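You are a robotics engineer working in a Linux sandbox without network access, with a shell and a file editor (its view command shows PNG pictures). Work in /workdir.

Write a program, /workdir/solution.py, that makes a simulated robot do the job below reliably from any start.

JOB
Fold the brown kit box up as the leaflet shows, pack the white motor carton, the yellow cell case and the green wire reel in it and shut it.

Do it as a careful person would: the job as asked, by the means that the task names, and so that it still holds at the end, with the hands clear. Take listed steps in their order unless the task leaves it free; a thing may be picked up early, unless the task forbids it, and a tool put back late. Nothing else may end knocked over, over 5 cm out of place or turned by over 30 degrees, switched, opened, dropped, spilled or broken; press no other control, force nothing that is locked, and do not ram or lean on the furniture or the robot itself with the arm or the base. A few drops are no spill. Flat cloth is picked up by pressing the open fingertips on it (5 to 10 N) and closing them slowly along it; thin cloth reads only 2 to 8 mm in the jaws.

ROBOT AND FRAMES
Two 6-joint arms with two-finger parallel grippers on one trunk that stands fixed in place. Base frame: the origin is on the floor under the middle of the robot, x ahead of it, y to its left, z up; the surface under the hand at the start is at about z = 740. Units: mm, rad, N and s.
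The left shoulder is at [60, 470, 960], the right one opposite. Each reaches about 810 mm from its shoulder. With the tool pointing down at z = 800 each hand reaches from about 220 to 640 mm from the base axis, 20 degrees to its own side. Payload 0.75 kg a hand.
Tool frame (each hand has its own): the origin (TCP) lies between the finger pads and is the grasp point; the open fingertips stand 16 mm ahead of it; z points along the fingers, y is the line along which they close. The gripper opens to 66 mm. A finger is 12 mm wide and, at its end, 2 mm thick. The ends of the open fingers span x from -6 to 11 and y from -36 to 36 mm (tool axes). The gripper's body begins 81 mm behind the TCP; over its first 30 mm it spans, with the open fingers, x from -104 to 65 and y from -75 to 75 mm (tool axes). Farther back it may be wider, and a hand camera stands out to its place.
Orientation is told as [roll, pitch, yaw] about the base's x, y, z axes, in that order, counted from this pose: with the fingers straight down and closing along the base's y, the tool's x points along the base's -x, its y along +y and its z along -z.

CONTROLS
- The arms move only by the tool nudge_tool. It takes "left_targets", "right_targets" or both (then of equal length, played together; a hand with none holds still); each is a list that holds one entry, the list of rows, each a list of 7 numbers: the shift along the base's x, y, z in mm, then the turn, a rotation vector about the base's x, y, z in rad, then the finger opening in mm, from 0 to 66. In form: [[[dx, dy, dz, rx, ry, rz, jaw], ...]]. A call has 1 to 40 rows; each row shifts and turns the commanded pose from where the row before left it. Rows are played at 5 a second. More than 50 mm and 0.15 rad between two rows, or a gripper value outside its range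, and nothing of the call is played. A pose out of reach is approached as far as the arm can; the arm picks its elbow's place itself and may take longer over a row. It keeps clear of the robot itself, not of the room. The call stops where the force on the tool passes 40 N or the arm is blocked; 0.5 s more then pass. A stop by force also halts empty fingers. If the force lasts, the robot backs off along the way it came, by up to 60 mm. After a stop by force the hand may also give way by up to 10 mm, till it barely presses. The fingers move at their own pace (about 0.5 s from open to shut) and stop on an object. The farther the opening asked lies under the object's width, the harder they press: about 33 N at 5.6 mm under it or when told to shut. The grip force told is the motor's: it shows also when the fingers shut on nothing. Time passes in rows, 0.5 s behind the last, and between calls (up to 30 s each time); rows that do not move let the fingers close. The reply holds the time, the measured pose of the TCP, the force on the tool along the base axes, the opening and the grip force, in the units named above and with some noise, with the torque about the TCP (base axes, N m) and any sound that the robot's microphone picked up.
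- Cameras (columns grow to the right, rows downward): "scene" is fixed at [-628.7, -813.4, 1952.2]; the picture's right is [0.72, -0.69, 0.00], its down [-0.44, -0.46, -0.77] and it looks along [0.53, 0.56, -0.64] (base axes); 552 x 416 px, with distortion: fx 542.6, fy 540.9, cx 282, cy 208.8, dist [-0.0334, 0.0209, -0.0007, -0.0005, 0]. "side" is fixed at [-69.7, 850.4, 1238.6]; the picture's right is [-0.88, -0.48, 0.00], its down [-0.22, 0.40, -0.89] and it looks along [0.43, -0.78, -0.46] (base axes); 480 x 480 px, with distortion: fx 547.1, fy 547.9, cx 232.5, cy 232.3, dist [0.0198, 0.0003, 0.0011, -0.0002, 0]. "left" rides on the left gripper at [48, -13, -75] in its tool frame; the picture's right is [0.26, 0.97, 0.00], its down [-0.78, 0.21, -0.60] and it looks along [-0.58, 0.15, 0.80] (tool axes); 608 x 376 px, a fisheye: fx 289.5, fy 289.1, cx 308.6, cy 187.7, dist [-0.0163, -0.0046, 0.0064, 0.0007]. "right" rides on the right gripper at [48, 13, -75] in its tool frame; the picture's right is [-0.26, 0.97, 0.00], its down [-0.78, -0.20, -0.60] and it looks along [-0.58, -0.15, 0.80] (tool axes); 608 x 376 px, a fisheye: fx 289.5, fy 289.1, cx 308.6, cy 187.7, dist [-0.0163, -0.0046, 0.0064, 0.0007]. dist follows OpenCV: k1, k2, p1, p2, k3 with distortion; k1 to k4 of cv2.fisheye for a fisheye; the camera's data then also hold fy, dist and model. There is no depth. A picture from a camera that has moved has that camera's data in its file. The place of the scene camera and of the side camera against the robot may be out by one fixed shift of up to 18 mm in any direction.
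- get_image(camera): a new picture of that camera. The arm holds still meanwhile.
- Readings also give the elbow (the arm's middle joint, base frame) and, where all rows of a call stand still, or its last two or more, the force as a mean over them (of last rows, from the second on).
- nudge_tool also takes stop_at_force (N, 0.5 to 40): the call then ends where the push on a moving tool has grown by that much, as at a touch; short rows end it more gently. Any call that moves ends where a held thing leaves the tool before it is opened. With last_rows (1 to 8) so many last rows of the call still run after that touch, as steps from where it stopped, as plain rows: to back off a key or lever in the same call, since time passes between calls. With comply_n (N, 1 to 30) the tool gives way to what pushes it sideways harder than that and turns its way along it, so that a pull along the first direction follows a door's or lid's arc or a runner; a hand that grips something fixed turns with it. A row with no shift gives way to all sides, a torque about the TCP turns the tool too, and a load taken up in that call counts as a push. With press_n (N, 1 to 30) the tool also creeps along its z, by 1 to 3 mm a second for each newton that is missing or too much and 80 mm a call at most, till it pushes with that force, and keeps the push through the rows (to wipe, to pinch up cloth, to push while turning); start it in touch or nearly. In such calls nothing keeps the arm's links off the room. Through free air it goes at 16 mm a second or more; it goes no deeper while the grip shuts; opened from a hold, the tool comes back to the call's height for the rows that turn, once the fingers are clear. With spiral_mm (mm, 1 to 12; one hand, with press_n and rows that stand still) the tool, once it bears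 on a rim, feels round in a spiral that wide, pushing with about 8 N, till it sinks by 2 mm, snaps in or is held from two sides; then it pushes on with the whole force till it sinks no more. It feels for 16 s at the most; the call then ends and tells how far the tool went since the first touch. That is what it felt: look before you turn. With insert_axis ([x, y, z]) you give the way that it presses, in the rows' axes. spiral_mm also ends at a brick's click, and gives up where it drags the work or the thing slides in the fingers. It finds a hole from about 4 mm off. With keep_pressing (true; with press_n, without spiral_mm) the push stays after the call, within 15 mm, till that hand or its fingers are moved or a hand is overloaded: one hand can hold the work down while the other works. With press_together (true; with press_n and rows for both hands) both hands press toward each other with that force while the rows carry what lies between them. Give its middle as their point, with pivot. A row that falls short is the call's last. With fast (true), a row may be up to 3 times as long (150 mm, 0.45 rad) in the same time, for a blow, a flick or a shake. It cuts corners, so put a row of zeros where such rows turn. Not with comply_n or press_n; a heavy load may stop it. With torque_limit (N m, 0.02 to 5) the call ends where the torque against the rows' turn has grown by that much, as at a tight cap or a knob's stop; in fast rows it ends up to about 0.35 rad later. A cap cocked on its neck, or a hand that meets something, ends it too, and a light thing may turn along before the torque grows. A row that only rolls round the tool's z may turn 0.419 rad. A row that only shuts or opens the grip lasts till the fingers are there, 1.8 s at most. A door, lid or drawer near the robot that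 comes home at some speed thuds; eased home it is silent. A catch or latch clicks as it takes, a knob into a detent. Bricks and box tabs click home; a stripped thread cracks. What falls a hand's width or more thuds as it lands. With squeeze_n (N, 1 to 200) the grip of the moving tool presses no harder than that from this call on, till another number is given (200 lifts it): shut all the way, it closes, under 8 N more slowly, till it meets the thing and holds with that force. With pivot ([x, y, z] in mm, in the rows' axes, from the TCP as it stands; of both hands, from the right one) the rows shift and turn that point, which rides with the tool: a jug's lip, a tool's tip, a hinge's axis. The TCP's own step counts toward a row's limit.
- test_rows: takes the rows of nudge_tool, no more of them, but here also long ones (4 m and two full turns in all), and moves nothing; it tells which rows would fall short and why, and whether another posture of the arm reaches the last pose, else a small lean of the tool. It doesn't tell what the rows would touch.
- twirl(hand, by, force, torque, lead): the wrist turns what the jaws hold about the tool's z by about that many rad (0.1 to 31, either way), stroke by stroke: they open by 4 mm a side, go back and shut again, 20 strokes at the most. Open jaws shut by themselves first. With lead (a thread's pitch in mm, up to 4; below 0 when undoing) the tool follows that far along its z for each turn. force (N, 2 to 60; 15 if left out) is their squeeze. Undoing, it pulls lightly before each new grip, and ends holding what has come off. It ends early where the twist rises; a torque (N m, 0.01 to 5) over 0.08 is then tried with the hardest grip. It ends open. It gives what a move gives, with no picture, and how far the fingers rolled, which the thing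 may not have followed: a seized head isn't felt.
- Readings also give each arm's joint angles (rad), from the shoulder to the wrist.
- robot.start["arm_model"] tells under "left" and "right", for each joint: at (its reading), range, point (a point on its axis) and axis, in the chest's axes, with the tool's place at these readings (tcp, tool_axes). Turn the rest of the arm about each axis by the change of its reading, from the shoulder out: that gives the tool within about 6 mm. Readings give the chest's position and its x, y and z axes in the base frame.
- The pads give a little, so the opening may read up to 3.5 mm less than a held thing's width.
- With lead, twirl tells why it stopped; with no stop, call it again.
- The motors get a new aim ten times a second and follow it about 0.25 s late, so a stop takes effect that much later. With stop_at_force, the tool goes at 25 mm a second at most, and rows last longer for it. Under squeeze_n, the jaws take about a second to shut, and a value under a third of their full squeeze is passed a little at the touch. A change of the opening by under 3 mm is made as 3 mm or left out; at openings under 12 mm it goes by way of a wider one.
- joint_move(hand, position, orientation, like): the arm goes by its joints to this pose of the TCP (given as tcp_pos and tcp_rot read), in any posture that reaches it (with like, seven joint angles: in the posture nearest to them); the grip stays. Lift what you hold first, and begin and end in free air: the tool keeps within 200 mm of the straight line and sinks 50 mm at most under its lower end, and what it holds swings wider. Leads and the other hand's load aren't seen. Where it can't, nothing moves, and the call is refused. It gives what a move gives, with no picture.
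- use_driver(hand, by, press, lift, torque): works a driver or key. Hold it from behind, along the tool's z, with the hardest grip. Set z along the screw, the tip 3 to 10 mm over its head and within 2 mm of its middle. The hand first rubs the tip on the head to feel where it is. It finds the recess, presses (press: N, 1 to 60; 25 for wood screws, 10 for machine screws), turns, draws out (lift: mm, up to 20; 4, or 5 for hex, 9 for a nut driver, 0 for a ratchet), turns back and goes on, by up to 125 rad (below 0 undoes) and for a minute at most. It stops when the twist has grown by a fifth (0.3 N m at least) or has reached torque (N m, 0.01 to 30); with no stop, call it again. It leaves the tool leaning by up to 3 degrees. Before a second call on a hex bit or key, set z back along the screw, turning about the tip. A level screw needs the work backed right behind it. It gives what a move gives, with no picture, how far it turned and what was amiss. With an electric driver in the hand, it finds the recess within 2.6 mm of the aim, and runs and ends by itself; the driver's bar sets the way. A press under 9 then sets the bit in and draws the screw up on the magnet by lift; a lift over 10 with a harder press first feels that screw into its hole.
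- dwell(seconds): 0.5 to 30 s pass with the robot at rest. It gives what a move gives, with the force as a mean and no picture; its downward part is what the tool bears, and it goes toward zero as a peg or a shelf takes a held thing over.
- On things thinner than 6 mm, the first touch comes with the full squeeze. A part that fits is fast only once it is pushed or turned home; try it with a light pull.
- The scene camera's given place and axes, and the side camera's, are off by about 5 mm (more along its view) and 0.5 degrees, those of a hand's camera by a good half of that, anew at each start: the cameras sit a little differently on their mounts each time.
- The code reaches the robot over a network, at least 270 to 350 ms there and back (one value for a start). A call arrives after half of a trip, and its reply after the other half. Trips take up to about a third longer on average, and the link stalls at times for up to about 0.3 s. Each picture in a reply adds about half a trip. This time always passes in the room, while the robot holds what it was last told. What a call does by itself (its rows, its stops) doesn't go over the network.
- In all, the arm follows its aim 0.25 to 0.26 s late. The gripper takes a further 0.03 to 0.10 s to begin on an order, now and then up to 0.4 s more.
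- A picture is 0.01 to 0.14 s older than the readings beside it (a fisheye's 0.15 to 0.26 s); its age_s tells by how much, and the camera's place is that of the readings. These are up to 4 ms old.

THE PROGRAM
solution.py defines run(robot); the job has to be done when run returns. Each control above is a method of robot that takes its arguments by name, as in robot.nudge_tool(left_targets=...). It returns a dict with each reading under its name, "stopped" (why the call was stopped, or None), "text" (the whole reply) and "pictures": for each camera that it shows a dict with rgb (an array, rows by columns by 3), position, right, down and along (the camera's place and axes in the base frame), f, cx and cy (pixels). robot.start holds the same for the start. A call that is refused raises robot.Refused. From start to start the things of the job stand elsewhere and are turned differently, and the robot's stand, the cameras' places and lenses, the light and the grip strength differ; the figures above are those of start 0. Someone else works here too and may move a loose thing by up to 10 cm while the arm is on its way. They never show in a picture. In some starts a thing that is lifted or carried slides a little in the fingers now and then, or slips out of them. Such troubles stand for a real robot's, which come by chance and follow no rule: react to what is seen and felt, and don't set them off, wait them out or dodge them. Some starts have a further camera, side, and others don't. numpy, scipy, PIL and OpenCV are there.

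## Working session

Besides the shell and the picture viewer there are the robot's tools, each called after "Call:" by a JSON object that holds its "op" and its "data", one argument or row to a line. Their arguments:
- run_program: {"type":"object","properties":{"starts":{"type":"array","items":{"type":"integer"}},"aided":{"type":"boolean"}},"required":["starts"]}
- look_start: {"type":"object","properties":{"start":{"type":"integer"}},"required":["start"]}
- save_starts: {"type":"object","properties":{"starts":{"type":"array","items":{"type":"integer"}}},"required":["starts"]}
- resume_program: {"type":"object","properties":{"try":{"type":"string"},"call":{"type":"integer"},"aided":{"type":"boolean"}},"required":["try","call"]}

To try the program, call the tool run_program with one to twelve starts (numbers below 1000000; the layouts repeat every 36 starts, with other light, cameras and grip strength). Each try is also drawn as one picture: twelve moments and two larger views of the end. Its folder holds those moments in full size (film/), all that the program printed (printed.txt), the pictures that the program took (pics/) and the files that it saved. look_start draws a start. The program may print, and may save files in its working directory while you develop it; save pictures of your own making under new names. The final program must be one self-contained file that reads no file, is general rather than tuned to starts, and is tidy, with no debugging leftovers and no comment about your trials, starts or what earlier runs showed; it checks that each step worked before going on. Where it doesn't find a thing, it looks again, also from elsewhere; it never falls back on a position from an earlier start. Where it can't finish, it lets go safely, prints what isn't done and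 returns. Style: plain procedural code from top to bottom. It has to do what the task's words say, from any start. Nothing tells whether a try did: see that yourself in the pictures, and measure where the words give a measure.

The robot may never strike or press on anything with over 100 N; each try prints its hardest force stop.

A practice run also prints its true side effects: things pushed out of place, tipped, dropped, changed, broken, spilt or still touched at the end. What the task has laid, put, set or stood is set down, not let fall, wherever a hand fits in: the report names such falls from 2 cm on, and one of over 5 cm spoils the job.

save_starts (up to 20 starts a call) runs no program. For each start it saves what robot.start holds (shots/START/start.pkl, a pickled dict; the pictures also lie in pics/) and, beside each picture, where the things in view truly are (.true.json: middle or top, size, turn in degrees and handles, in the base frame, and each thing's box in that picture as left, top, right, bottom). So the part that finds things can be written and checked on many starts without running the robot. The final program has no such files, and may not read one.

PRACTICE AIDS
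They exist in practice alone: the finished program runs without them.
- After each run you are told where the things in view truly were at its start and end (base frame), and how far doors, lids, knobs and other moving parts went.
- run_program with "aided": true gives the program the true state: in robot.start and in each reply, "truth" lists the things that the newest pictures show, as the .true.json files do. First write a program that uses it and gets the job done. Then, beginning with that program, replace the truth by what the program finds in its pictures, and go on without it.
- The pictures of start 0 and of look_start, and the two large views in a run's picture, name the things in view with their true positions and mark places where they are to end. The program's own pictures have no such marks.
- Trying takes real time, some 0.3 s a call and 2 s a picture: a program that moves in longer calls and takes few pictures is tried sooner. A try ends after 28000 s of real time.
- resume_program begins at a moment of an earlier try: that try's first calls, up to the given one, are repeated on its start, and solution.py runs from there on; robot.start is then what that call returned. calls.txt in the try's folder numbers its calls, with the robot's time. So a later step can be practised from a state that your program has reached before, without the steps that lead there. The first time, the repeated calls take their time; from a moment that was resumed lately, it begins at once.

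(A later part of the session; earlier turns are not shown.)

```bash
cd /workdir; cat src/p8_run.py; cat src/p1_head.py
```

```text
# ---------------------------------------------------------------- the job

def let_go():
    """Puts back what a hand carries, opens the fingers a little and lifts both hands clear."""
    for hand in SIDE:
        load, ARM[hand]['load'] = ARM[hand]['load'], None
        try:
            if load:
                travel({hand: (*load, 0)}, TABLE + 74)
            if aim(hand)[0][2] < TABLE + 220:
                lift(hand, 70, min(66, gap(hand) + 12))
        except Trouble as why:
            print(f'letting go with the {real(hand)} hand: {why}')


def work(what, done, step, changed=(), tries=3):
    """Does a step, with a fresh look after each go, until the pictures show that it has worked."""
    for attempt in range(tries):
        if done():
            return
        try:
            step(attempt)
        except Trouble as why:
            print(f'{what}: {why}')
            let_go()
        look(*changed)
    if not done():
        raise Trouble(f'{what} did not work')


def bring_to(place, within=10):
    """Slides the box to a place, where it lies within the hands' reach and clear of the robot's stand."""
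    try:
        work('sliding the box into place', lambda: lies_at(place, within),
             lambda _: (slide_tray if BOX['front'] > 80 else drag_blank)(place), tries=6)
    except Trouble:
        if not lies_at(place, 16):
            raise


def fold(place, what, done, step, changed, tries=4):
    """Like work, with the box brought to the place before each go."""
    work(what, done, lambda attempt: bring_to(place, 7 if attempt else 10) or step(attempt), changed, tries)


def fold_flap(place, name, angle, least):
    def step(attempt):
        if attempt and name[-1] == '+' and BOX[name] < 20:  # the table's edge may have been in a finger's way
            bring_to({**place, 'x': place['x'] + 20 * (BOX['x'] < place['x'] + 10)}, 8)
        else:
            bring_to(place, 7 if attempt else 10)
        bend_flap(name, overbend(angle + 3 * (BOX[name] > 0.8 * least)), attempt)

    ears = [ear for ear in PANELS if PANELS[ear][0] == name]
    work(f'folding the {name} panel', lambda: BOX[name] > least, step, [name] + ears, 8)


def fold_tray():
    for name in ('side+', 'side-'):
        fold_flap(WORK, name, 89, 84)
    for name in ('front ear+', 'front ear-', 'back ear+', 'back ear-'):
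        fold(FRONT_WORK, f'folding the {name} panel', lambda: BOX[name] > 78,
             lambda attempt: fold_ear(name, 155 + 4 * attempt), [name])
    fold(FRONT_WORK, 'rolling the front wall', lambda: BOX['front'] > 80 and BOX['top'] + BOX['inner'] > 165,
         lambda _: roll_front(), ['front'], 6)


def crease_lid():
    for name in ('wing+', 'wing-'):
        fold_flap(LID_WORK, name, 74, 66)
    fold_flap(LID_WORK, 'flap', 91, 84)
    fold(WORK, 'raising the lid', lambda: BOX['back'] > 28, lambda _: raise_lid(), ['back'])
    bring_to(TRAY)


def shut():
    def step(attempt):
        LINK['pressed'] = False
        if BOX['back'] > 80 and BOX['lid'] > 80:
            LINK['pressed'] = press_shut()
        elif BOX['back'] > 80 and BOX['lid'] > 60:
            tuck_flap()
        elif BOX['back'] > 80:
            BOX.update(back=48, lid=40)
        else:
            bring_to({**TRAY, 'x': TRAY['x'] + 8 * min(attempt, 2)}, 7)   # the stand may have been in a hand's way
            lower_lid()

    work('shutting the lid', lambda: LINK['pressed'] and BOX['back'] > 80 and BOX['lid'] >= 86 and len(unpacked()) == len(ITEMS),
         step, ['back'], 9)
    travel({'left': post('left')})


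def run(robot):
    LINK.update(robot=robot, reply=robot.start, heard='', pressed=False)
    take_over(1)
    try:
        clear_the_way(calibrate())
        fold_tray()
        crease_lid()
        pack()
        shut()
        print('The box is folded, packed and shut.')
    except Trouble as why:
        let_go()
        print(f'Not done: {why}.')
"""Fold the kit box, pack the motor carton, the cell case and the wire reel in it, and shut it.

Lengths are in mm, forces in N and the box's angles in degrees. The box frame has its origin under the middle of the
box's bottom, +Y toward the lid and z up from the table. The hand cameras do all the looking.
"""
from itertools import product

import cv2
import numpy as np
from scipy.optimize import least_squares
from scipy.spatial.transform import Rotation

TABLE = 740.0
SIDE = {'left': 1, 'right': -1}
OTHER = {'left': 'right', 'right': 'left'}
TIP = np.array([3.0, 0.0, 16.0])                        # midway between the fingertips, in the tool frame
JOINT_LOW = np.array([-3.04, -1.80, 0.05, -3.04, -1.82, -3.04])
JOINT_HIGH = np.array([3.02, 1.19, 3.07, 3.02, 2.16, 3.02])
STIFFNESS = np.array([130, 200, 600, 36, 100, 25.0])    # N m for each rad
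SAG = np.array([0, 3, 1.55, 12.8, 8.1, 60]) / 1000      # rad for each N m of the arm's weight
DEAD_BAND = np.array([2.4, 7.6, 6.3, 1.75, 3.7, 3.4]) / 1000    # rad by which friction lets a joint trail its command
LOADED_BAND = np.array([0, 1.48, 0.17, 0, 0, 0]) / 1000         # and so much more for each N m that it bears

LINK = {}       # the robot, its last reply, and whether left and right are swapped for a box that lies end for end
ARM = {}        # for each hand: its commanded pose, its aim and its calibration
BOX = {}        # the box's place (x, y, yaw) and the angle of each crease
ITEM = {}       # for each item on the table: x, y, yaw


class Trouble(Exception):
    """A step did not work."""


# ---------------------------------------------------------------- geometry and kinematics

def turn(axis, degrees):
    c, s = np.cos(np.radians(degrees)), np.sin(np.radians(degrees))
    return np.array({'x': [[1, 0, 0], [0, c, -s], [0, s, c]], 'y': [[c, 0, s], [0, 1, 0], [-s, 0, c]],
                     'z': [[c, -s, 0], [s, c, 0], [0, 0, 1]]}[axis])


def rotation(vector):
    return cv2.Rodrigues(np.asarray(vector, float))[0]


def rotvec(matrix):
    return Rotation.from_matrix(matrix).as_rotvec()


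def unit(v):
    return np.asarray(v, float) / (np.linalg.norm(v, axis=-1, keepdims=True) + 1e-9)


def heading(degrees):
    return np.array([np.cos(np.radians(degrees)), np.sin(np.radians(degrees))])


def wrapped(degrees):
    return (degrees + 180) % 360 - 180


def lean(toward, tilt, roll=0):
    """Fingers down, tilted toward a heading. At roll 0 they close across it and the camera looks along it."""
    return turn('z', toward) @ turn('y', 180 - tilt) @ turn('z', roll)


def between(keys, steps):
    """Rows that lead through the given keys, so many steps from each to the next."""
    keys = np.array(keys, float)
    times = np.linspace(0, len(keys) - 1, (len(keys) - 1) * steps + 1)[1:]
    return np.array([np.interp(times, np.arange(len(keys)), column) for column in keys.T]).T


def shoulder(hand):
    return np.array([60.0, 470.0 * SIDE[hand], 960.0])


def chain(hand, q):
    """The TCP, the tool's axes, and a point and an axis for each joint."""
    s, d = -SIDE[hand], np.degrees(q)
    base = turn('z', s * d[0])
    upper = base @ turn('y', d[1])
    fore = upper @ turn('y', d[2])
    twist = fore @ turn('z', s * d[3])
    tool = twist @ turn('y', d[4]) @ turn('z', s * d[5])
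    elbow = shoulder(hand) + upper @ [60, 0, 300]
    wrist = elbow + fore @ [0, 0, 300]
    points = np.array([shoulder(hand), shoulder(hand), elbow, wrist, wrist, wrist])
    axes = np.array([s * base[:, 2], base[:, 1], base[:, 1], s * fore[:, 2], twist[:, 1], s * tool[:, 2]])
    return wrist + 199.7 * tool[:, 2], tool, points, axes


def forward(hand, q):
    return chain(hand, q)[:2]


def inverse(hand, tcp, axes, like=None):
    """Joint angles for a pose of the TCP, or None out of reach."""
    s, upper, bend = -SIDE[hand], np.hypot(60, 300), np.arctan2(60, 300)
    wrist = tcp - 199.7 * axes[:, 2] - shoulder(hand)
    far = np.linalg.norm(wrist)
    at_shoulder = (far ** 2 + upper ** 2 - 300 ** 2) / (2 * far * upper)
    at_elbow = (far ** 2 - upper ** 2 - 300 ** 2) / (2 * upper * 300)
    if max(abs(at_shoulder), abs(at_elbow)) > 1:
        return None
    q1 = np.arctan2(wrist[1], wrist[0])
    q2 = np.arctan2(np.hypot(*wrist[:2]), wrist[2]) - np.arccos(at_shoulder) - bend
    q3 = np.arccos(at_elbow) + bend
    m = (turn('z', np.degrees(q1)) @ turn('y', np.degrees(q2 + q3))).T @ axes
    q = np.array([s * q1, q2, q3, s * np.arctan2(m[1, 2], m[0, 2]), np.arccos(np.clip(m[2, 2], -1, 1)),
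                  s * np.arctan2(m[2, 1], -m[2, 0])])
    flipped = np.r_[q[:3], q[3] - np.copysign(np.pi, q[3]), -q[4], q[5] - np.copysign(np.pi, q[5])]
    return flipped if like is not None and np.abs(flipped - like).sum() < np.abs(q - like).sum() else q


def joint_torques(hand, q, force, at):
    """Torques that a force at a point of the tool takes."""
    tcp, tool, points, axes = chain(hand, q)
    return (np.cross(tcp + tool @ at - points, force) * axes).sum(1) / 1000


def weight(hand, q):
    """The torque of the arm's own weight on each joint."""
    _, tool, points, axes = chain(hand, q)
    links = (((points[1] + points[2]) / 2, 0.8, 2), ((points[2] + points[3]) / 2, 0.9, 3),
             (points[3] + 110 * tool[:, 2] - 12 * tool[:, 0], 1.1, 6))
    return sum((np.cross(middle - points, [0, 0, -9.81 * mass]) * axes).sum(1) * (np.arange(6) < bearers)
               for middle, mass, bearers in links) / 1000


def comfortable(hand, tip, axes):
    """Whether the arm takes this pose well clear of its limits and of a straight wrist."""
    q = inverse(hand, tip - axes @ TIP, axes)
    return q is not None and q[1] < 1.15 and q[2] > 0.42 and abs(q[3]) < 1.7 and 0.3 < q[4] < 2.05 and abs(q[5]) < 2.9


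def eased(hand, tip, axes, pitch=1.09):
    """The pose, leant away from the shoulder as far as it takes to keep the upper arm's pitch within this bound."""
    across, strains = np.cross(unit((tip - shoulder(hand)) * [1, 1, 0]), [0, 0, 1]), []
    while len(strains) < 45 and 0 not in strains:
        leant = rotation(across * np.radians(len(strains))) @ axes
        q = inverse(hand, tip - leant @ TIP, leant)
        strains.append(9 if q is None else max(q[1] - pitch, 0.62 - q[2], 0))
    return tip, rotation(across * np.radians(np.argmin(strains))) @ axes
```

```bash
cd /workdir; cat src/p2_move.py; cat src/p5_look.py
```

```text
# ---------------------------------------------------------------- moving the arms

def real(hand):
    return hand if LINK['mirror'] > 0 else OTHER[hand]


def joints(hand):
    return np.delete(np.array(LINK['reply'][real(hand) + '_joint angles'], float), 2)


def gap(hand):
    return float(np.clip(LINK['reply'][real(hand) + '_finger_gap'], 0, 66))


def tip_pose(hand, q):
    tcp, axes = forward(hand, q + ARM[hand]['calibration'][:6])
    return tcp + axes @ TIP, axes


def aim(hand):
    return tip_pose(hand, ARM[hand]['q'])


def reset_command(hand):
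    """After a stop the robot commands the pose it stands in; the next free moves correct what is left."""
    q = joints(hand)
    ARM[hand].update(q=q, command=forward(hand, q - 0.85 * SAG * weight(hand, q)), rests=0)


def take_over(mirror):
    """Starts afresh. With mirror -1 the program works in the room's mirror image, with the hands swapped."""
    LINK['mirror'] = mirror
    for hand in SIDE:
        ARM[hand] = {'calibration': np.zeros(12), 'way': np.zeros(6), 'push': np.zeros(3), 'jaw': 66,
                     'brightest': -9, 'load': None}
        reset_command(hand)


def command_row(hand, tip, axes, jaw, push=(0, 0, 0), at=TIP):
    """A row that brings the fingertips truly there and pushes so at a point of the tool, for all the arm's give."""
    arm, push = ARM[hand], np.array(push, float)
    offsets = arm['calibration'][:6]
    q = inverse(hand, tip - axes @ TIP, axes, arm['q'] + offsets)
    if q is None or (q - offsets < JOINT_LOW).any() or (q - offsets > JOINT_HIGH).any():
        raise Trouble(f'the {real(hand)} hand cannot reach the place')
    step = q - offsets - arm['q'] + 0.25 * joint_torques(hand, q, push - arm['push'], at) / STIFFNESS
    moved = np.clip(np.abs(step) / 0.0015, 0, 1)
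    way = (1 - moved) * arm['way'] + moved * np.sign(step)
    arm.update(q=q - offsets, way=way, push=push, jaw=jaw, last=(tip, axes, jaw, push, at))
    own = weight(hand, q)
    band = DEAD_BAND + LOADED_BAND * np.abs(own - joint_torques(hand, q, push, at))
    if push[2] < -7:    # a firm press has to outweigh the shoulder's friction while that joint lifts
        push = push + [0, 0, 800 * min(0, way[1]) * STIFFNESS[1] * band[1] / np.hypot(*(tip - shoulder(hand))[:2])]
    lead = band * way + joint_torques(hand, q, push, at) / STIFFNESS - SAG * own
    (old_tcp, old_axes), (tcp, tool) = arm['command'], forward(hand, arm['q'] + lead)
    shift, spin = tcp - old_tcp, rotvec(tool @ old_axes.T)
    shift, spin = unit(shift) * min(np.linalg.norm(shift), 49), unit(spin) * min(np.linalg.norm(spin), 0.148)
    arm['command'] = old_tcp + shift, rotation(spin) @ old_axes
    m = LINK['mirror']
    return np.r_[shift * [1, m, 1], spin * [m, 1, m], jaw].tolist()


def follow(paths, **options):
    """Plays each hand's path of (tip, axes, jaw[, push[, at]]); a shorter path holds its end."""
    count = max(len(path) for path in paths.values())
    paths = {hand: (path + path[-1:] * count)[:count] for hand, path in paths.items()}
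    for start in range(0, count, 40):
        kept = {hand: dict(ARM[hand]) for hand in paths}
        try:
            rows = {real(hand) + '_targets': [[command_row(hand, *pose) for pose in path[start:start + 40]]]
                    for hand, path in paths.items()}
            if 'would fall short' in LINK['robot'].test_rows(**rows)['text']:
                raise Trouble('a pose is out of reach')
            reply = LINK['reply'] = LINK['robot'].nudge_tool(**rows, **options)
        except (Trouble, LINK['robot'].Refused) as why:
            ARM.update(kept)
            raise Trouble(str(why)) from None
        LINK['heard'] += reply['text']
        stop = reply['stopped'] or ('out of reach' in reply['text'] and 'a pose was out of reach')
        if stop:
            for hand in SIDE:
                reset_command(hand)
            if 'left the tool' not in stop:
                raise Trouble(stop)
            played = start + int(stop.split('row ')[1].split()[0])
            return follow({hand: paths[hand][min(played, count - 1):] if hand in paths else [ARM[hand]['last']]
                           for hand in SIDE}, **options)


def straight(start, end, jaw, twist=0.1):
    shift, spin = end[0] - start[0], rotvec(end[1] @ start[1].T)
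    count = int(max(np.linalg.norm(shift) / 35, np.linalg.norm(spin) / twist)) + 1
    return [(start[0] + shift * k, rotation(spin * k) @ start[1], jaw) for k in np.arange(1, count + 1) / count]


def swing(hand, start, end, jaw):
    """A free path whose turn follows the joints, so that the wrist never wraps round."""
    first = inverse(hand, start[0] - start[1] @ TIP, start[1], ARM[hand]['q'])
    last = inverse(hand, end[0] - end[1] @ TIP, end[1])
    if first is None or last is None:
        raise Trouble(f'the {real(hand)} hand cannot reach the place')
    poses = [forward(hand, first + (last - first) * k)[1] for k in np.linspace(0, 1, 9)]
    spin = sum(np.linalg.norm(rotvec(a @ b.T)) for a, b in zip(poses, poses[1:]))
    count = int(max(np.linalg.norm(end[0] - start[0]) / 35, spin / 0.11)) + 1
    return [(start[0] + (end[0] - start[0]) * k, forward(hand, first + (last - first) * k)[1], jaw)
            for k in np.arange(1, count + 1) / count]


def correct_command(hand, before):
    """Learns from where a free hand has come to rest: a little from each joint that moved, all from a large error."""
    arm, q = ARM[hand], joints(hand)
    error = q - arm['q']
    arm['rests'] = 1 if np.linalg.norm(tip_pose(hand, q)[0] - aim(hand)[0]) > 13 else arm['rests'] + 1
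    if arm['rests'] > 1:
        telling = (np.abs(arm['way']) > 0.9) & (np.abs(q - before) > 0.001)
        error = np.clip(error, -0.02, 0.02) * telling / min(arm['rests'], 4)
    (tcp, axes), (wanted, wanted_axes) = forward(hand, arm['q'] + error), forward(hand, arm['q'])
    arm['command'] = arm['command'][0] + tcp - wanted, axes @ wanted_axes.T @ arm['command'][1]


def travel(goals, height=845):
    """Takes each hand up, over and down to its (tip, axes, jaw)."""
    paths, before = {}, {hand: joints(hand) for hand in goals}
    for hand, (tip, axes, jaw, *_) in goals.items():
        here = aim(hand)
        above = eased(hand, np.r_[here[0][:2], max(here[0][2], height)], here[1])
        over = eased(hand, np.r_[tip[:2], max(tip[2], height)], axes)
        path = straight(here, above, ARM[hand]['jaw']) + swing(hand, above, over, jaw) + straight(over, (tip, axes), jaw)
        path = [here] + [(*eased(hand, *step[:2]), step[2]) for step in path[:-1]] + path[-1:] * 2
        paths[hand] = [step for a, b in zip(path, path[1:]) for step in straight(a, b, b[2], 0.135)]
    follow(paths)
    for hand in goals:
        correct_command(hand, before[hand])


def lift(hand, rise=60, jaw=None):
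    tip, axes = aim(hand)
    jaw = ARM[hand]['jaw'] if jaw is None else jaw
    follow({hand: [(*eased(hand, tip + [0, 0, z], axes), jaw) for z in (0, 0, 6, rise / 3 + 4, rise * 2 / 3, rise)]})


def watching(hand, spot, toward, tilt, distance, roll=0):
    """The hand's pose from which its camera sees a spot of the table in the part that the open fingers leave free."""
    axes = lean(toward, tilt, roll)
    eye = np.r_[spot[:2], TABLE] - axes @ turn('y', -14) @ [0, 0, distance]
    return (*eased(hand, eye + axes @ (TIP - [48, 0, -75]), axes), 66)


def take_picture(hand):
    return make_view(hand, LINK['robot'].get_image(camera=real(hand))['pictures'][real(hand)])


# ---------------------------------------------------------------- looking

def both_pictures(spots, toward, tilt, distance):
    travel({hand: watching(hand, spots[hand], toward * SIDE[hand], tilt, distance) for hand in SIDE})
    return [take_picture(hand) for hand in SIDE]


def survey():
    """Finds the flat blank on the table, roughly, looking again from elsewhere if need be."""
    views = []
    for x, y, tilt in ((370, 170, 0), (430, 120, 10), (360, 260, -6)):
        views += both_pictures({hand: (x, y * SIDE[hand]) for hand in SIDE}, 0, tilt, 390)
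        for guess in blank_guesses(views):
            fits = [blank_in_view(view, guess) for view in views[-2:]]
            box, _, found, _ = max(fits, key=lambda fit: fit[2] / (fit[3] + 20))
            if any(fit[2] > 0.84 * fit[3] + 5 for fit in fits):
                BOX.clear()
                BOX.update(dict.fromkeys(list(PANELS)[1:], 0.0), x=box['x'], y=box['y'], yaw=box['yaw'])
                return views
    raise Trouble('the flat box was not found')


def fingertip_pixels(view, calibration):
    """Where the outer corners of the open fingertips show, if the camera sits on its mount as the calibration says."""
    place, axes = nominal_mount(view['hand'])
    on_mount = {**view, 'eye': place + calibration[6:9], 'axes': rotation(calibration[9:]) @ axes}
    return project(on_mount, np.array([[7.3, 34.1, 16.1], [7.3, -34.1, 16.1]]))


def fingertips_seen(view):
    """The same corners in the part of the picture that has always been dark."""
    dark, usual = np.argwhere(ARM[view['hand']]['brightest'] < -0.9)[:, ::-1], fingertip_pixels(view, np.zeros(12))
    corners = []
    for corner, opposite in (usual, usual[::-1]):
        near = dark[np.linalg.norm(dark - corner, axis=1) < 45]
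        out = near @ unit(unit(opposite - corner) - [0, 0.8])
        corners.append(near[out > out.max() - 1].mean(0))
    return np.array(corners)


def apparent_pose(view, calibration, place):
    """The pose in which a view, placed as it is, shows the blank, if this calibration and place are the true ones."""
    eye, axes = camera_pose(view['hand'], view['q'], calibration)
    error = view['axes'] @ axes.T
    middle = view['eye'] + error @ (np.r_[place[:2], TABLE + 1.5] - eye) - [0, 0, TABLE + 1.5]
    return np.r_[middle, Rotation.from_matrix(error @ turn('z', place[2])).as_euler('XYZ', degrees=True)]


def solve_calibration(views):
    """Fits both arms' joint offsets, their cameras' mounts and the blank's place; tells how well each view agrees."""
    sightings = []
    for view in views:
        box, information, found, count = blank_in_view(view, BOX)
        if found > 0.82 * count + 5:
            spread = np.linalg.inv(information + np.eye(6) * 1e-4) * 2 + np.diag([0.5, 0.5, 0.5, 0.1, 0.1, 0.1]) ** 2
            pose = np.array([box[name] for name in ('x', 'y', 'z', 'roll', 'pitch', 'yaw')])
            sightings.append((view, pose, np.linalg.inv(np.linalg.cholesky(spread))))
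    usual = np.tile([0.03] * 3 + [0.05] * 3 + [2.5] * 3 + [0.005] * 3, 2)
    fingers = {view['hand']: (view, fingertips_seen(view)) for view in views[:2]}

    def misfits(numbers):
        arms = dict(zip(SIDE, (numbers[:24] * usual).reshape(2, 12)))
        errors = [apparent_pose(view, arms[view['hand']], numbers[24:]) - pose for view, pose, _ in sightings]
        tips = [(fingertip_pixels(view, arms[hand]) - seen).ravel() / 0.2 for hand, (view, seen) in fingers.items()]
        return np.concatenate([numbers[:24], *tips] + [weigh @ np.r_[error[:5], wrapped(error[5])]
                                                       for error, (_, _, weigh) in zip(errors, sightings)])

    result = least_squares(misfits, np.r_[np.zeros(24), BOX['x'], BOX['y'], BOX['yaw']], loss='soft_l1', f_scale=2)
    BOX.update(zip(('x', 'y', 'yaw'), result.x[24:]))
    for hand, calibration in zip(SIDE, (result.x[:24] * usual).reshape(2, 12)):
        ARM[hand]['calibration'] = calibration
    for view in views:
        view['eye'], view['axes'] = camera_pose(view['hand'], view['q'], ARM[view['hand']]['calibration'])
    return [(view['hand'], np.sqrt(np.mean(error ** 2)))
            for (view, _, _), error in zip(sightings, result.fun[32:].reshape(-1, 6))]


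def calibrate():
    """Looks at the flat blank in many postures to learn where the fingertips truly are. Returns the views."""
    for _ in range(3):
        views = survey()
        if abs(wrapped(BOX['yaw'])) < 90:
            take_over(-LINK['mirror'])
            views = survey()
        ends = {'left': world([0, -20, 0]), 'right': world([0, 190, 0])}
        for hand, s in SIDE.items():
            travel({OTHER[hand]: watching(OTHER[hand], (420, -400 * s), 0, 10, 330)})
            views.append(take_picture(OTHER[hand]))
            spot = np.clip(ends[hand][0], 370, 470), s * np.clip(s * ends[hand][1], 40, 220)
            for toward, tilt, roll, distance in ((0, -22, 0, 250), (-45, 0, 0, 300), (-90, 32, 0, 270), (-100, 0, 0, 220),
                                                 (-90, 25, -90, 250), (0, 15, 0, 210), (-90, 25, 90, 250),
                                                 (50, -15, 0, 260), (100, 0, 0, 230), (70, 25, 0, 260)):
                pose = watching(hand, spot, toward * s, tilt, distance, roll * s)
                if comfortable(hand, *pose[:2]) and pose[0][0] > 285:
                    travel({hand: pose})
                    views.append(take_picture(hand))
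        solve_calibration(views)
        agreeing = [hand for hand, misfit in solve_calibration(views) if misfit < 2.5]
        if min(agreeing.count(hand) for hand in SIDE) >= 6:
            LINK['seen'] = dict(BOX)
            return views
    raise Trouble('the cameras could not be calibrated on the flat box')


def post(hand, toward=90):
    """Where a hand waits, out of the other's way and with the box in view."""
    return watching(hand, (410, 10 + 140 * SIDE[hand]), -toward * SIDE[hand], 18, 400)


def poses_between(start, goal, step=6):
    """The box's places along a slide to the goal."""
    shift = {'x': goal['x'] - start['x'], 'y': goal['y'] - start['y'], 'yaw': wrapped(goal['yaw'] - start['yaw'])}
    count = int((np.hypot(shift['x'], shift['y']) + 2 * abs(shift['yaw'])) / step) + 1
    return [{key: start[key] + k * shift[key] for key in shift} for k in np.linspace(0, 1, count + 1)[1:]]


def match_score(views, box, name):
    """How well the edges of a panel and of those that hang on it show. Flat edges count less: shadows look like them."""
    family = [name]
    for other, panel in PANELS.items():
        family += [other] * (panel[0] in family)
    own = np.isin(MARK_PANEL, [list(PANELS).index(member) for member in family])
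    searches = [edge_search(view, box, 1.5) for view in views]
    return sum((s['match'].max(1).clip(0, 1.4 - 0.4 * s['flat']) - 0.55) @ (own[s['keep']] * np.minimum(s['facing'] / 0.25, 1) ** 2)
               for s in searches)


def likely_folds(views, box, name):
    """The ways in which a crease may stand; the front wall's three creases go together, as do back wall, lid and wings."""
    if name == 'front':
        names = 'front', 'top', 'inner'
        keys = [(0, 0, 0), (0, 1, 15), (15, 15, 40), (44, 52, 58), (52, 38, 78)] + [(90, 86, 94)] * (box[name] > 80)
    elif name == 'back':
        names = 'back', 'lid', 'wing+', 'wing-'
        keys = [(*key, *wings) for key in ((0, 0), (18, 8), (37, 17), (45, 28), (48, 40), (65, 42))
                for wings in ((box['wing+'], box['wing-']), (25, 25))] + [(90, lid, 88, 88) for lid in (56, 71, 80, 90)]
    else:
        return [{**box, name: angle} for angle in np.arange(-48.0 if 'ear' in name else 0.0, 97, 3)]
    return [fit_box(views, {**box, **dict(zip(names, key))}, dict.fromkeys(names, 4), (10, 6, 3))[0] for key in keys]


def locate(views):
    """The box where it should be, else on its way there, else anywhere near; and the share of its edges that show."""
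    steps = sorted(np.mgrid[-100:101:50, -100:101:50, -22:23:22].reshape(3, -1).T, key=np.linalg.norm)
    around = [{key: BOX[key] + change for key, change in zip(('x', 'y', 'yaw'), step)} for step in steps]
    best = BOX, 0
    for place in around[:1] + poses_between(BOX, LINK['seen'], 30) + around[1:]:
        box, _, found, count = fit_box(views, {**BOX, **place}, {'x': 20, 'y': 20, 'yaw': 6}, (24, 12, 6, 3))
        best = max(best, (box, found / (count + 10)), key=lambda fit: fit[1])
        if best[1] > 0.83:
            break
    return best


def look(*changed):
    """Sees the box from both sides and updates its place and its creases; the named creases may stand anyhow."""
    for headings in ((45, 90) if changed else (90,), (20, 60, 90)):
        views = []
        for toward in headings:
            travel({hand: post(hand, toward) for hand in SIDE})
            views += [take_picture(hand) for hand in SIDE]
        box = locate(views)[0]
        for name in changed:
            box = max(likely_folds(views, box, name), key=lambda guess: match_score(views, guess, name))
        creases = [name for name in list(PANELS)[1:] if abs(box[name] - BOX[name]) > 0 or name in changed]
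        spread = {'x': 10, 'y': 10, 'yaw': 3, **{name: 2 for name in creases if abs(box[name]) > 20}}
        box, _, found, count = fit_box(views, box, spread, (6, 3))
        if found > 0.75 * count:
            LINK['seen'] = dict(box)
            BOX.update(box)
            return views
    raise Trouble('the box is not to be seen')


def glance(hand):
    """Corrects the box's place from where this hand stands."""
    box, _, found, count = fit_box([take_picture(hand)], BOX, {'x': 6, 'y': 6, 'yaw': 1}, (16, 8, 4, 3))
    if found < 0.7 * count:
        raise Trouble('the box is not where it was')
    BOX.update(box)
```

```bash
cd /workdir; cat src/p7_pack.py; cat dev/l.sh; cat dev/wrapper.py; cat dev/harness.py
```

```text
# ---------------------------------------------------------------- the items

def spot_item(views, name):
    place, score = max((find_item(view, name) for view in views), key=lambda found: found[1])
    if score > 1.5:
        ITEM[name] = place
    return score > 1.5


def search_item(name):
    """Looks over the table for an item from one place after another."""
    for x, y, toward, tilt in ((380, 380, 0, 0), (520, 380, 0, 18), (420, 400, 50, 10), (420, 200, 0, 5), (560, 250, -30, 25)):
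        if spot_item(both_pictures({hand: (x, y * SIDE[hand]) for hand in SIDE}, toward, tilt, 360), name):
            return
    raise Trouble(f'the {name} was not found')


def grasp_plan(name, hand, place, goal, headings):
    """The hand's axes at an item and at its goal, with the least lean and twist that the arm takes at both."""
    towards = range(-180, 180, 15) if name == 'wire reel' else (place[2], place[2] + 180)
    for skew in ((0,), (-20, 20), (-40, 40)):
        plans = []
        for tilt, aside, toward, roll, final in product(range(0, 41, 8), skew, towards, (0, 180), headings):
            ends = ((np.r_[place[:2], TABLE + 9], lean(toward + aside, tilt, roll + aside)),
                    (goal, lean(final + aside, tilt, roll + aside)))
            if all(comfortable(hand, tip + [0, 0, rise], axes) for tip, axes in ends for rise in (0, 80)):
                twists = [inverse(hand, tip - axes @ TIP, axes)[5] for tip, axes in ends]
                plans.append((tilt + 5 * np.abs(twists).sum(), len(plans), ends[0][1], ends[1][1]))
        if plans:
            return min(plans)[2:]
    raise Trouble(f'the {name} is out of reach')


def carry(name, goal, headings):
    """Looks at an item from close by, takes it across its width and sets it down with the fingertips at the goal."""
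    width = ITEMS[name][1]
    hand = 'left' if ITEM[name][1] > 0 else 'right'
    for _ in range(5):
        here, (grip, final) = np.r_[ITEM[name][:2], TABLE + 9], grasp_plan(name, hand, ITEM[name], goal, headings)
        travel({hand: (*eased(hand, here + [0, 0, 70] - 30 * grip[:, 2], grip), 66), OTHER[hand]: post(OTHER[hand])})
        place, score = find_item(take_picture(hand), name, here[:2], 140)
        if score < 1.3:
            search_item(name)
            continue
        ITEM[name] = place
        if np.linalg.norm(place[:2] - here[:2]) < 15:
            break
    else:
        raise Trouble(f'the {name} was not seen from close by')
    here, (grip, final) = np.r_[ITEM[name][:2], TABLE + 9], grasp_plan(name, hand, ITEM[name], goal, headings)
    travel({hand: (here + [0, 0, 50], grip, 66)}, TABLE + 59)
    follow({hand: [(here + [0, 0, z], grip, 66) for z in (35, 20, 8, 0, 0)] + [(here, grip, 0)] * 6}, squeeze_n=25)

    def check_hold():
        if not width - 8 < gap(hand) < width + 4:
            ARM[hand]['load'] = None
            raise Trouble(f'the {name} is not in the fingers')

    check_hold()
    ARM[hand]['load'] = here, grip
    follow({hand: [(here + [0, 0, z], grip, 0) for z in (3, 8, 14, 14)]})
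    check_hold()
    travel({hand: (goal + [0, 0, 62], final, 0)}, TABLE + 74)
    check_hold()
    follow({hand: [(goal + [0, 0, z], final, 0) for z in (45, 25, 10, 3, 0)] + [(goal, final, 0, (0, 0, -3))] * 2})
    ARM[hand]['load'] = None
    follow({hand: [(goal + [0, 0, z], final, min(66, width + 9)) for z in (0, 0, 0, 12, 35, 60, 90)]}, squeeze_n=200)
    ITEM[name] = np.r_[goal[:2], np.degrees(np.arctan2(final[1, 1], final[0, 1])) + 90]


def in_the_way(place):
    """Whether an item here would meet the blank on its way to the work place, or a hand that folds it there."""
    def near(box, margin, front_margin):
        x, y, _ = local(np.r_[place[:2], TABLE], box)
        return np.hypot(max(abs(x) - 136, 0), max(y - 354, -196 - front_margin - y, 0)) < 43 + margin

    return near(WORK, 30, 25) or any(near(box, 8, 0) for box in poses_between(BOX, WORK, 20) + [BOX, FRONT_WORK])


def free_spot(name, views):
    """The nearest place out of the way where the pictures show bare table."""
    def bare(spot):
        disc = table_points(spot[0] + np.arange(-56, 57, 8), spot[1] + np.arange(-56, 57, 8))
        disc = disc[np.linalg.norm(disc[..., :2] - spot, axis=-1) < 60]
        own = np.linalg.norm(disc[:, :2] - ITEM[name][:2], axis=1) < 70
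        return (own | (np.max([sample(view['brown'], project(view, disc)) for view in views], 0) > 0.5)).all()

    side = np.sign(ITEM[name][1])
    spots = [np.array([x, side * y], float) for x in range(300, 601, 15) for y in range(340, 561, 15)]
    for spot in sorted(spots, key=lambda spot: np.linalg.norm(spot - ITEM[name][:2])):
        apart = min(np.linalg.norm(spot - ITEM[other][:2]) for other in ITEMS if other != name)
        if apart > 105 and not any(in_the_way(spot + [0, dy]) for dy in (-12, 12)) and bare(spot):
            return spot
    raise Trouble(f'there is no free place for the {name}')


def clear_the_way(views):
    for name in ITEMS:
        if not spot_item(views, name):
            search_item(name)
    for name in ITEMS:
        work(f'moving the {name} aside', lambda: not in_the_way(ITEM[name]),
             lambda attempt: carry(name, np.r_[free_spot(name, views), TABLE + 9], (-30, 0, 30)))


def unpacked():
    """The items that do not lie flat on the box's bottom, clear of its walls."""
    travel({'left': watching('left', world([0, 35, 0]), 0, -9, 340)})
    view, loose = take_picture('left'), []
    for name, (length, width, _) in ITEMS.items():
        place, score = find_item(view, name, world([0, 0, 0])[:2], 110, TABLE + 3)
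        if score > 1.3:
            ITEM[name] = place
        c, s = np.abs(heading(place[2] - BOX['yaw']))
        size = np.array([width, width] if name == 'wire reel' else [length * c + width * s, length * s + width * c])
        if score <= 1.3 or (np.abs(local(np.r_[place[:2], TABLE])[:2] - [0, 7]) + size / 2 > 80).any():
            loose.append(name)
    return loose


def pack():
    boxes = sorted(list(ITEMS)[1:], key=lambda name: -ITEM[name][1])
    slots = dict(zip(['wire reel'] + boxes, ((0, 52, 12), (32, -21, 12), (-31, -21, 12))))
    loose = list(ITEMS)
    for _ in range(8):
        try:
            bring_to(TRAY)
            carry(loose[0], world(slots[loose[0]]), (BOX['yaw'] - 90,))
        except Trouble as why:
            print(f'packing the {loose[0]}: {why}')
            let_go()
        look()
        loose = unpacked()
        if not loose:
            return travel({'left': post('left')})
    raise Trouble('not in the box: ' + ', '.join(loose))


# ---------------------------------------------------------------- shutting

def lower_lid():
    """Each hand forks a wing: the rear fingertip carries the lid over while the front one folds the wing in."""
    def fork(hand, back, lid, along, outside, x, toward, tilt, roll, squeeze=0):
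        """The rear fingertip so far along the lid, outside it and to the side, the hand leaning in from its own side."""
        s = SIDE[hand]
        axes = turn('x', max(lid, 27) - 35) @ lean(90 + s * toward, tilt, s * roll)
        return pose(on_lid(back, lid, along, outside) + [s * x, 0, 0] + 30 * s * axes[:, 1], axes, 60, (-s * squeeze, 0, 0))

    def both(keys, steps):
        follow({hand: [fork(hand, *key) for key in between(keys, steps)] for hand in SIDE}, squeeze_n=200)

    back, lid = BOX['back'] - 2, min(BOX['lid'] - 2, 30)
    for hand in SIDE:
        travel({hand: fork(hand, back, lid, 135, 13, 120, 82, 63, -94)}, 900)
    both([(back, lid, 135, 13, 120, 82, 63, -94), (back, lid, 135, 13, 70, 82, 63, -94), (58, 22, 125, 13, 70, 94, 49, -88),
          (75, 25, 108, 6, 68, 108, 41, -86), (86, 26, 94, 3, 64, 108, 41, -72), (90, 27, 90, 3, 58, 108, 41, -68)], 4)
    both([(90, 27, 90, 3, x, 108, 41, -68, squeeze) for x, squeeze in ((58, 0), (46, 1), (34, 3))], 4)
    both([(90, lid, 90, 3, 34, 108, 41, -68, 3) for lid in (27, 56)], 12)
    BOX.update(back=90, lid=71)
    both([(90, 56, 90, 3, 34, 108, 41, -68), (90, 56, 90, 3, 50, 108, 41, -66), (90, 63, 102, 3, 54, 108, 41, -52),
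          (90, 72, 115, 3, 54, 108, 41, -42), (90, 72, 115, 12, 62, 108, 41, -42), (90, 72, 115, 55, 85, 108, 41, -42)], 4)


def tuck_flap():
    """With one fingertip on the lid, the other pad steers the flap in behind the front wall; then it presses shut."""
    def at(lid, outside=0, clear=0, force=0):
        _, y, z = on_lid(90, lid, 173)
        z += 4.8 + clear - (64.5 - outside) / np.tan(np.radians(lid))
        return pose([42, y + 31.5 - outside, z], lean(180, 42), 66, (0, 0, -force))

    lid = min(BOX['lid'], 73)
    travel({'left': at(lid, 22, 35)}, 900)
    follow({'left': [at(lid, *key) for key in between([(22, 35), (20, 3), (5, 3), (-3, 2)], 3)]
            + [at(angle, -3, 0, 2) for angle in (73, 73, 74, 75, 76, 77, 78, 79, 80, 80)]
            + [at(angle, outside, 0, 3) for angle, outside in ((82, 0), (84, 3), (86, 4), (88, 4), (90, 4))]
            + [at(90, 4, 0, force) for force in (5, 7, 7, 7)]})
    BOX['lid'] = 89
    lift('left', 70)


def press_shut():
    """Presses the lid and then the front wall's top down; tells whether the lid lay as low as a shut one does."""
    def at(z, share=0):
        return world([40, y, z]), axes, 0, (0, 0, -force * share)

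    axes, heights = eased('left', world([40, -86, 35]), turned(lean(180, 25, -90)))[1], []
    for y, force in ((-62, 9), (-86, 24)):
        travel({'left': at(80)}, TABLE + 85)
        follow({'left': [at(70), at(62), at(56), at(54, 0.3), at(53, 0.6), at(53, 0.8)] + [at(53, 1)] * 3}, squeeze_n=200)
        heights.append(local(tip_pose('left', joints('left'))[0])[2])
        follow({'left': [at(53, 0.5), at(54), at(62), at(80)]})
    return heights[0] < 58

# log of a run without free moves: sh dev/l.sh RUN|- [regex] [lo hi]
python - "$@" <<'P'
import sys,glob,re
d=sorted(glob.glob('/workdir/runs/*'))[-1] if sys.argv[1]=='-' else glob.glob("/workdir/runs/*"+sys.argv[1].replace("/","_start")+("" if "/" in sys.argv[1] else "_*"))[0]
pat=sys.argv[2] if len(sys.argv)>2 else '.'; lo=int(sys.argv[3]) if len(sys.argv)>3 else 0; hi=int(sys.argv[4]) if len(sys.argv)>4 else 99999; print('==',d[14:])
for l in open(d+'/log.txt'):
    w=l.split()
    if not w or not re.search(pat,l) or (w[0].isdigit() and (not lo<=int(w[0])<=hi or (w[1]=='go' and 'go' not in pat and 'stopped' not in l and 'REFUSED' not in l))): continue
    print(re.sub(r'\.0\b','',l.rstrip()).replace('the force on the tool passed its limit','force')[:int(__import__("os").environ.get("W",230))])
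P
import sys; sys.path.insert(0,'/workdir/dev')
import harness
def run(robot): harness.go(robot,'')
"""dev wrapper round the final program: logging, truth, resume. MODE: 'truth' replaces what look() finds."""
import sys,pickle,glob,copy,time,traceback; sys.path.insert(0,'/workdir/dev')
import numpy as np, cv2, off, boxm
F=off.load(); H=dict(n=0,rec=[],true=None,items={},pics=0); T0=time.time()
NAMES={'wire reel':'green wire reel','motor carton':'white motor carton','cell case':'yellow cell case'}
OLD={n:n.replace('front ear','fear').replace('back ear','bear') for n in list(F.PANELS)[1:]}
def log(*a):
    with open('log.txt','a') as f: print(*a,file=f)
def f1(v,n=1): return '['+' '.join(f'{a:.{n}f}' for a in v)+']'
def state(): return copy.deepcopy(dict(ARM={h:{k:v for k,v in a.items() if k!='brightest'} for h,a in F.ARM.items()},BOX=F.BOX,ITEM=F.ITEM,mirror=F.LINK['mirror'],true=H['true'],items=H['items'],off=H.get('off'),seen=F.LINK.get('seen')))
def true_box():
    b=H['true']; m=F.LINK['mirror']
    if not b: return None
    sw=lambda n:n if m>0 or n[-1] not in'+-' else n[:-1]+('-' if n[-1]=='+' else '+')
    return dict(x=b['x'],y=b['y']*m,yaw=np.degrees(b['yaw']) if m>0 else 180-np.degrees(b['yaw']),**{n:np.degrees(b.get(OLD[sw(n)],0)) for n in OLD})
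def true_item(n):
    t=H['items'].get(n); m=F.LINK['mirror']; return t and np.array([t['centre'][0],t['centre'][1]*m,t['yaw']*m,t['centre'][2],t['tilt']])
def fresh(n): return OLD[n if F.LINK['mirror']>0 or n[-1] not in'+-' else n[:-1]+('-' if n[-1]=='+' else '+')] in H['fresh']
def take_truth(r):
    if 'truth' in r:
        T={t['name']:t for t in r['truth']}; H['true']=boxm.box_from_truth(T,H['true']); H['T']=T; H.setdefault('fresh',set()).update(k for k,v in boxm.TN.items() if 'brown kit box '+v in T)
        H['items'].update({n:T[m] for n,m in NAMES.items() if m in T})
def where():
    f=[x for x in traceback.extract_stack() if x.filename.endswith('final.py') and x.name not in('follow','travel','lift','work','take_picture','both_pictures','<lambda>','<listcomp>','both')]
    return (f[-1].name+':'+str(f[-1].lineno)) if f else '-'
class Proxy:
    def __init__(s,robot): s.r=robot; s.start=robot.start; s.Refused=robot.Refused
    def nudge_tool(s,**kw):
        k=H.get('split'); keys=[a for a in kw if a.endswith('_targets')]; n=len(kw[keys[0]][0])
        if not k or any(x.name in('travel','pin','lift') for x in traceback.extract_stack()[-4:]): return s.one(**kw)
        text=''
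        for i in range(0,n,k):
            r=s.one(**{**kw,**{a:[kw[a][0][i:i+k]] for a in keys}}); text+=r['text']; s.get_image(H.get('cam','scene')); t=true_box(); log('      row',min(i+k,n),f1([t['x'],t['y'],t['yaw']%360]),angles(t))
            if r['stopped']: break
        return {**r,'text':text}
    def one(s,**kw):
        try: r=s.r.nudge_tool(**kw)
        except s.Refused as e: H['n']+=1; log(H['n'],where(),'REFUSED',str(e)[:200]); raise
        H['n']+=1; F.LINK['reply']=r; out=[]; tb=true_box() if 0 else F.BOX; B=F.turn('z',tb.get('yaw',0))
        for h in F.SIDE:
            if F.real(h)+'_targets' in kw:
                p,R=F.tip_pose(h,F.joints(h)); a,Ra=F.aim(h); f=np.array(r[F.real(h)+'_force'])*[1,F.LINK['mirror'],1]
                out.append(f"{h[0]} {f1(F.local(p) if F.BOX else p)} d{f1((p-a)@B)} r{f1(np.degrees(F.rotvec(R@Ra.T))@B)} F{f1(f@B,0)} g{F.gap(h)}")
        extra=[l for l in r['text'].split('\n') if l and not l.startswith(('t:','left_','right_','chest','left joints','right joints','stop'))]
        free=any(x.name=='travel' for x in traceback.extract_stack()[-5:])
        log(H['n'],('go ' if free else '')+where(),' | '.join(out),(r['stopped'] or '')[:90],extra or '')
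        H['rec'].append(dict(kind='move',n=H['n'],free=free,at=where(),r={k:v for k,v in r.items() if k not in('pictures','truth')},hands=[h for h in F.SIDE if F.real(h)+'_targets' in kw],st=state())); return r
    def test_rows(s,**kw):
        r=s.r.test_rows(**kw); H['n']+=1
        if 'fall short' in r['text']: log(H['n'],where(),'TEST',r['text'][:300])
        elif not H.get('shown'): H['shown']=1; log('test says',r['text'][:300])
        return r
    def dwell(s,**kw): H['n']+=1; return s.r.dwell(**kw)
    def get_image(s,camera):
        r=s.r.get_image(camera=camera); H['n']+=1; take_truth(r); p=dict(r['pictures'][camera]); p['rgb']=cv2.imencode('.png',p['rgb'])[1]
        H['rec'].append(dict(kind='pic',n=H['n'],cam=camera,at=where(),pic=p,st=state(),box=true_box(),items={n:true_item(n) for n in NAMES})); return r
def angles(b,t=None): return ' '.join(f"{OLD[n]}={b[n]:.0f}"+(f"/{t[n]:.0f}"+'?'*(not fresh(n)) if t else '') for n in OLD if abs(b[n])>3 or t and abs(t[n])>3)
def checkpoint():
    H['rec'].append(dict(kind='mark',n=H['n'],st=state(),bright={h:F.ARM[h]['brightest'] for h in F.SIDE} if not any(x['kind']=='mark' for x in H['rec']) else None,r={k:v for k,v in F.LINK['reply'].items() if k not in('pictures','truth')}))
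def install(mode):
    look0,cal0,solve0,find0=F.look,F.calibrate,F.solve_calibration,F.find_item
    def look(*c):
        before=dict(F.BOX); seen=dict(F.LINK['seen']); H['fresh']=set(); v=look0(*c); t=true_box(); b=F.BOX
        H['rec'].append(dict(kind='look',n=H['n'],before=before,after=dict(b),changed=c,true=t,fresh=[n for n in OLD if fresh(n)],seen=seen))
        if t:
            log(H['n'],'LOOK',c,f1([t['x'],t['y'],t['yaw']%360]),'err',f1([b['x']-t['x'],b['y']-t['y'],F.wrapped(b['yaw']-t['yaw'])]),angles(b,t))
            if 'truth' in mode:
                o=H.get('off',np.zeros(2)); e=np.array([b['x']-t['x'],b['y']-t['y']])-o; b.update({n:t[n] for n in OLD if fresh(n)})
                if np.abs(e).max()>5 or abs(F.wrapped(b['yaw']-t['yaw']))>2: log('   LOOK pose replaced'); b.update(x=t['x']+o[0],y=t['y']+o[1],yaw=t['yaw'])
                F.LINK['seen']=dict(b)
        else: log(H['n'],'LOOK',c,f1([b['x'],b['y'],b['yaw']%360]),angles(b))
        checkpoint(); return v
    def solve(views):
        r=solve0(views); t=true_box(); b=F.BOX
        log(H['n'],'CAL',len(views),' '.join(f'{h[0]}{m:.1f}' for h,m in r),'err',t and f1([b['x']-t['x'],b['y']-t['y'],F.wrapped(b['yaw']-t['yaw'])]))
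        if t: H['off']=np.array([b['x']-t['x'],b['y']-t['y']])
        for h in F.SIDE: c=F.ARM[h]['calibration']; log('   ',h,f1(c[:6]*1000),f1(c[6:9]),f1(c[9:]*1000))
        return r
    def find(view,name,*a):
        p,s=find0(view,name,*a); t=true_item(name)
        if a: log(H['n'],'ITEM',name,f1(p),f'{s:.2f}','true',t is not None and f1(t))
        return p,s
    def glance(h):
        b0=dict(F.BOX)
        try: glance0(h)
        finally:
            t=true_box(); b=F.BOX; o=H.get('off',np.zeros(2))
            log(H['n'],'GLANCE',h,'moved',f1([b[k]-b0[k] for k in('x','y','yaw')]),'err',t and f1([b['x']-t['x']-o[0],b['y']-t['y']-o[1],F.wrapped(b['yaw']-t['yaw'])]))
    glance0=F.glance; F.glance=glance
    F.look,F.solve_calibration,F.find_item=look,solve,find
def go(robot,mode='',run=None,then=None):
    """run: folder number to resume from (at the robot's current call); then: what to do instead of F.run"""
    install(mode); P=Proxy(robot); take_truth(robot.start)
    try:
        if robot.start['t']>0 and run:
            rec=pickle.load(open(glob.glob(f"/workdir/runs/{run[0]}_start{__import__(chr(111)+chr(115)).getcwd().split(chr(116))[-1]}/rec.pkl")[0],'rb')); marks=[x for x in rec if x['kind']=='mark']; x=[x for x in marks if x['n']==run[1]][-1]; st=x['st']
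            F.LINK.update(robot=P,reply=x['r'],heard='',pressed=False,mirror=st['mirror']); F.ARM.update(st['ARM']); F.BOX.update(st['BOX']); F.ITEM.update(st['ITEM']); H.update(n=run[1],true=st['true'],items=st['items'],off=st['off']); F.LINK['seen']=st['seen']
            for h in F.SIDE: F.ARM[h]['brightest']=marks[0]['bright'][h]
            checkpoint(); then()
        elif then: F.LINK.update(robot=P,reply=robot.start,heard='',pressed=False); F.take_over(1); then()
        else: F.run(P)
    except F.Trouble as e: log('TROUBLE',e); print('trouble',e)
    except Exception: log(traceback.format_exc()); raise
    finally: log('wall',round(time.time()-T0),'t',F.LINK['reply']['t']); pickle.dump(H['rec'],open('rec.pkl','wb'))
def T(tag,names=('front','top','inner','front ear+','front ear-'),cam='scene'):
    F.LINK['robot'].get_image(cam); t=true_box(); log('   T',tag,f1([t['x'],t['y'],t['yaw']%360]),' '.join(f'{t[n]:.0f}' for n in names))
def ex(code): F.__dict__.update(T=T,H=H,log=log,checkpoint=checkpoint,f1=f1,true_box=true_box); exec(compile(code,'final.py','exec'),F.__dict__)
```

```bash
cd /workdir; W=260 sh dev/l.sh 101/16 "roll_front|press_tabs|pinch_wall|LOOK|click" 380 560 | head -80; grep -n "click" runs/101_start16/log.txt | cut -c1-260; cat runs/101_start16/printed.txt | head -30
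```

```text
== 101_start16
399 LOOK ('wing+',) [400.5 171.8 180.9] err [1.8 -4.8 -0.7] front=92/90 top=83/78 inner=97/101 side+=92/91 fear+=91/90 bear+=91/88 wing+=6/0 side-=92/92 fear-=91/90 bear-=89/89
411 LOOK () [420.1 171.4 180.6] err [1.3 -4.8 -0.5] front=92/90 top=83/76 inner=97/103 side+=92/91 fear+=91/90 bear+=91/88 wing+=6/0? side-=92/92 fear-=91/90 bear-=89/89
436 LOOK ('wing+',) [423 174.1 181.3] err [1.6 -5.2 -0.7] front=92/90 top=83/76 inner=97/103 side+=92/91 fear+=91/90 bear+=91/88 wing+=6/0 side-=92/92 fear-=91/90 bear-=89/89
448 LOOK () [400.1 172.6 181.2] err [0.9 -4.7 -0.5] front=92/90 top=83/74 inner=97/104 side+=92/91 fear+=91/90 bear+=91/88 wing+=6/0? side-=92/92 fear-=91/90 bear-=89/89
473 LOOK ('wing+',) [402.6 174.2 181.5] err [1.9 -4.8 -0.7] front=92/90 top=83/74 inner=97/104 side+=92/91 fear+=91/90 bear+=91/88 wing+=6/0 side-=92/92 fear-=91/90 bear-=89/89
485 LOOK () [417.6 171.4 180.4] err [1.6 -4.7 -0.5] front=92/90 top=83/73 inner=97/106 side+=92/91 fear+=91/90 bear+=91/88 wing+=6/0? side-=92/92 fear-=91/90 bear-=89/89
517 LOOK ('wing+',) [417.1 171.4 181.5] err [1.7 -5.1 -0.6] front=92/90 top=83/73 inner=97/106 side+=92/91 fear+=91/90 bear+=91/88 wing+=76/74 side-=92/91 fear-=91/90 bear-=89/89
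529 LOOK () [396.4 184.8 179.8] err [1.2 -5.3 -0.6] front=92/52 top=83/43 inner=97/77 side+=92/91 fear+=91/88 bear+=91/88 wing+=76/74 side-=92/91 fear-=91/89 bear-=89/89
539 LOOK () [398.6 165.3 180.3] err [0.5 -3.5 -0.6] front=92/40 top=83/38 inner=97/63 side+=92/82 fear+=91/77 bear+=91/88 wing+=76/73 side-=92/91 fear-=91/88 bear-=89/88
163:348 press_tabs:1012 l [-43.0 -90.9 12.3] d[2.0 -2.8 -4.7] r[-0.3 -0.3 -0.2] F[-1 1 -1] g8.6 | r [64.0 -89.6 55.0] d[-0.8 0.8 2.0] r[-0.4 -0.8 -1.2] F[-3 -8 0] g0.0 stopped in row 3 (right hand): the force on the tool passed its limit at 40 N (the reading [
pressing the tabs home: stopped in row 3 (right hand): the force on the tool passed its limit at 40 N (the readings are from after the stop); the commanded pose is now the measured one
folding the wing+ panel: the wing+ panel slipped from the fingers
folding the wing+ panel: the wing+ panel slipped from the fingers
folding the wing+ panel: the wing+ panel slipped from the fingers
sliding the box into place: the front wall is not between the fingers
sliding the box into place: the front wall is not between the fingers
sliding the box into place: the front wall is not between the fingers
sliding the box into place: the front wall is not between the fingers
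sliding the box into place: the front wall is not between the fingers
sliding the box into place: the front wall is not between the fingers
sliding the box into place: the front wall is not between the fingers
raising the lid: sliding the box into place did not work
sliding the box into place: the front wall is not between the fingers
sliding the box into place: the front wall is not between the fingers
sliding the box into place: the front wall is not between the fingers
sliding the box into place: the front wall is not between the fingers
sliding the box into place: the front wall is not between the fingers
sliding the box into place: the front wall is not between the fingers
raising the lid: sliding the box into place did not work
sliding the box into place: the front wall is not between the fingers
sliding the box into place: the front wall is not between the fingers
sliding the box into place: the front wall is not between the fingers
sliding the box into place: the front wall is not between the fingers
sliding the box into place: the front wall is not between the fingers
sliding the box into place: the front wall is not between the fingers
raising the lid: sliding the box into place did not work
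sliding the box into place: the front wall is not between the fingers
sliding the box into place: the front wall is not between the fingers
sliding the box into place: the front wall is not between the fingers
sliding the box into place: the front wall is not between the fingers
```

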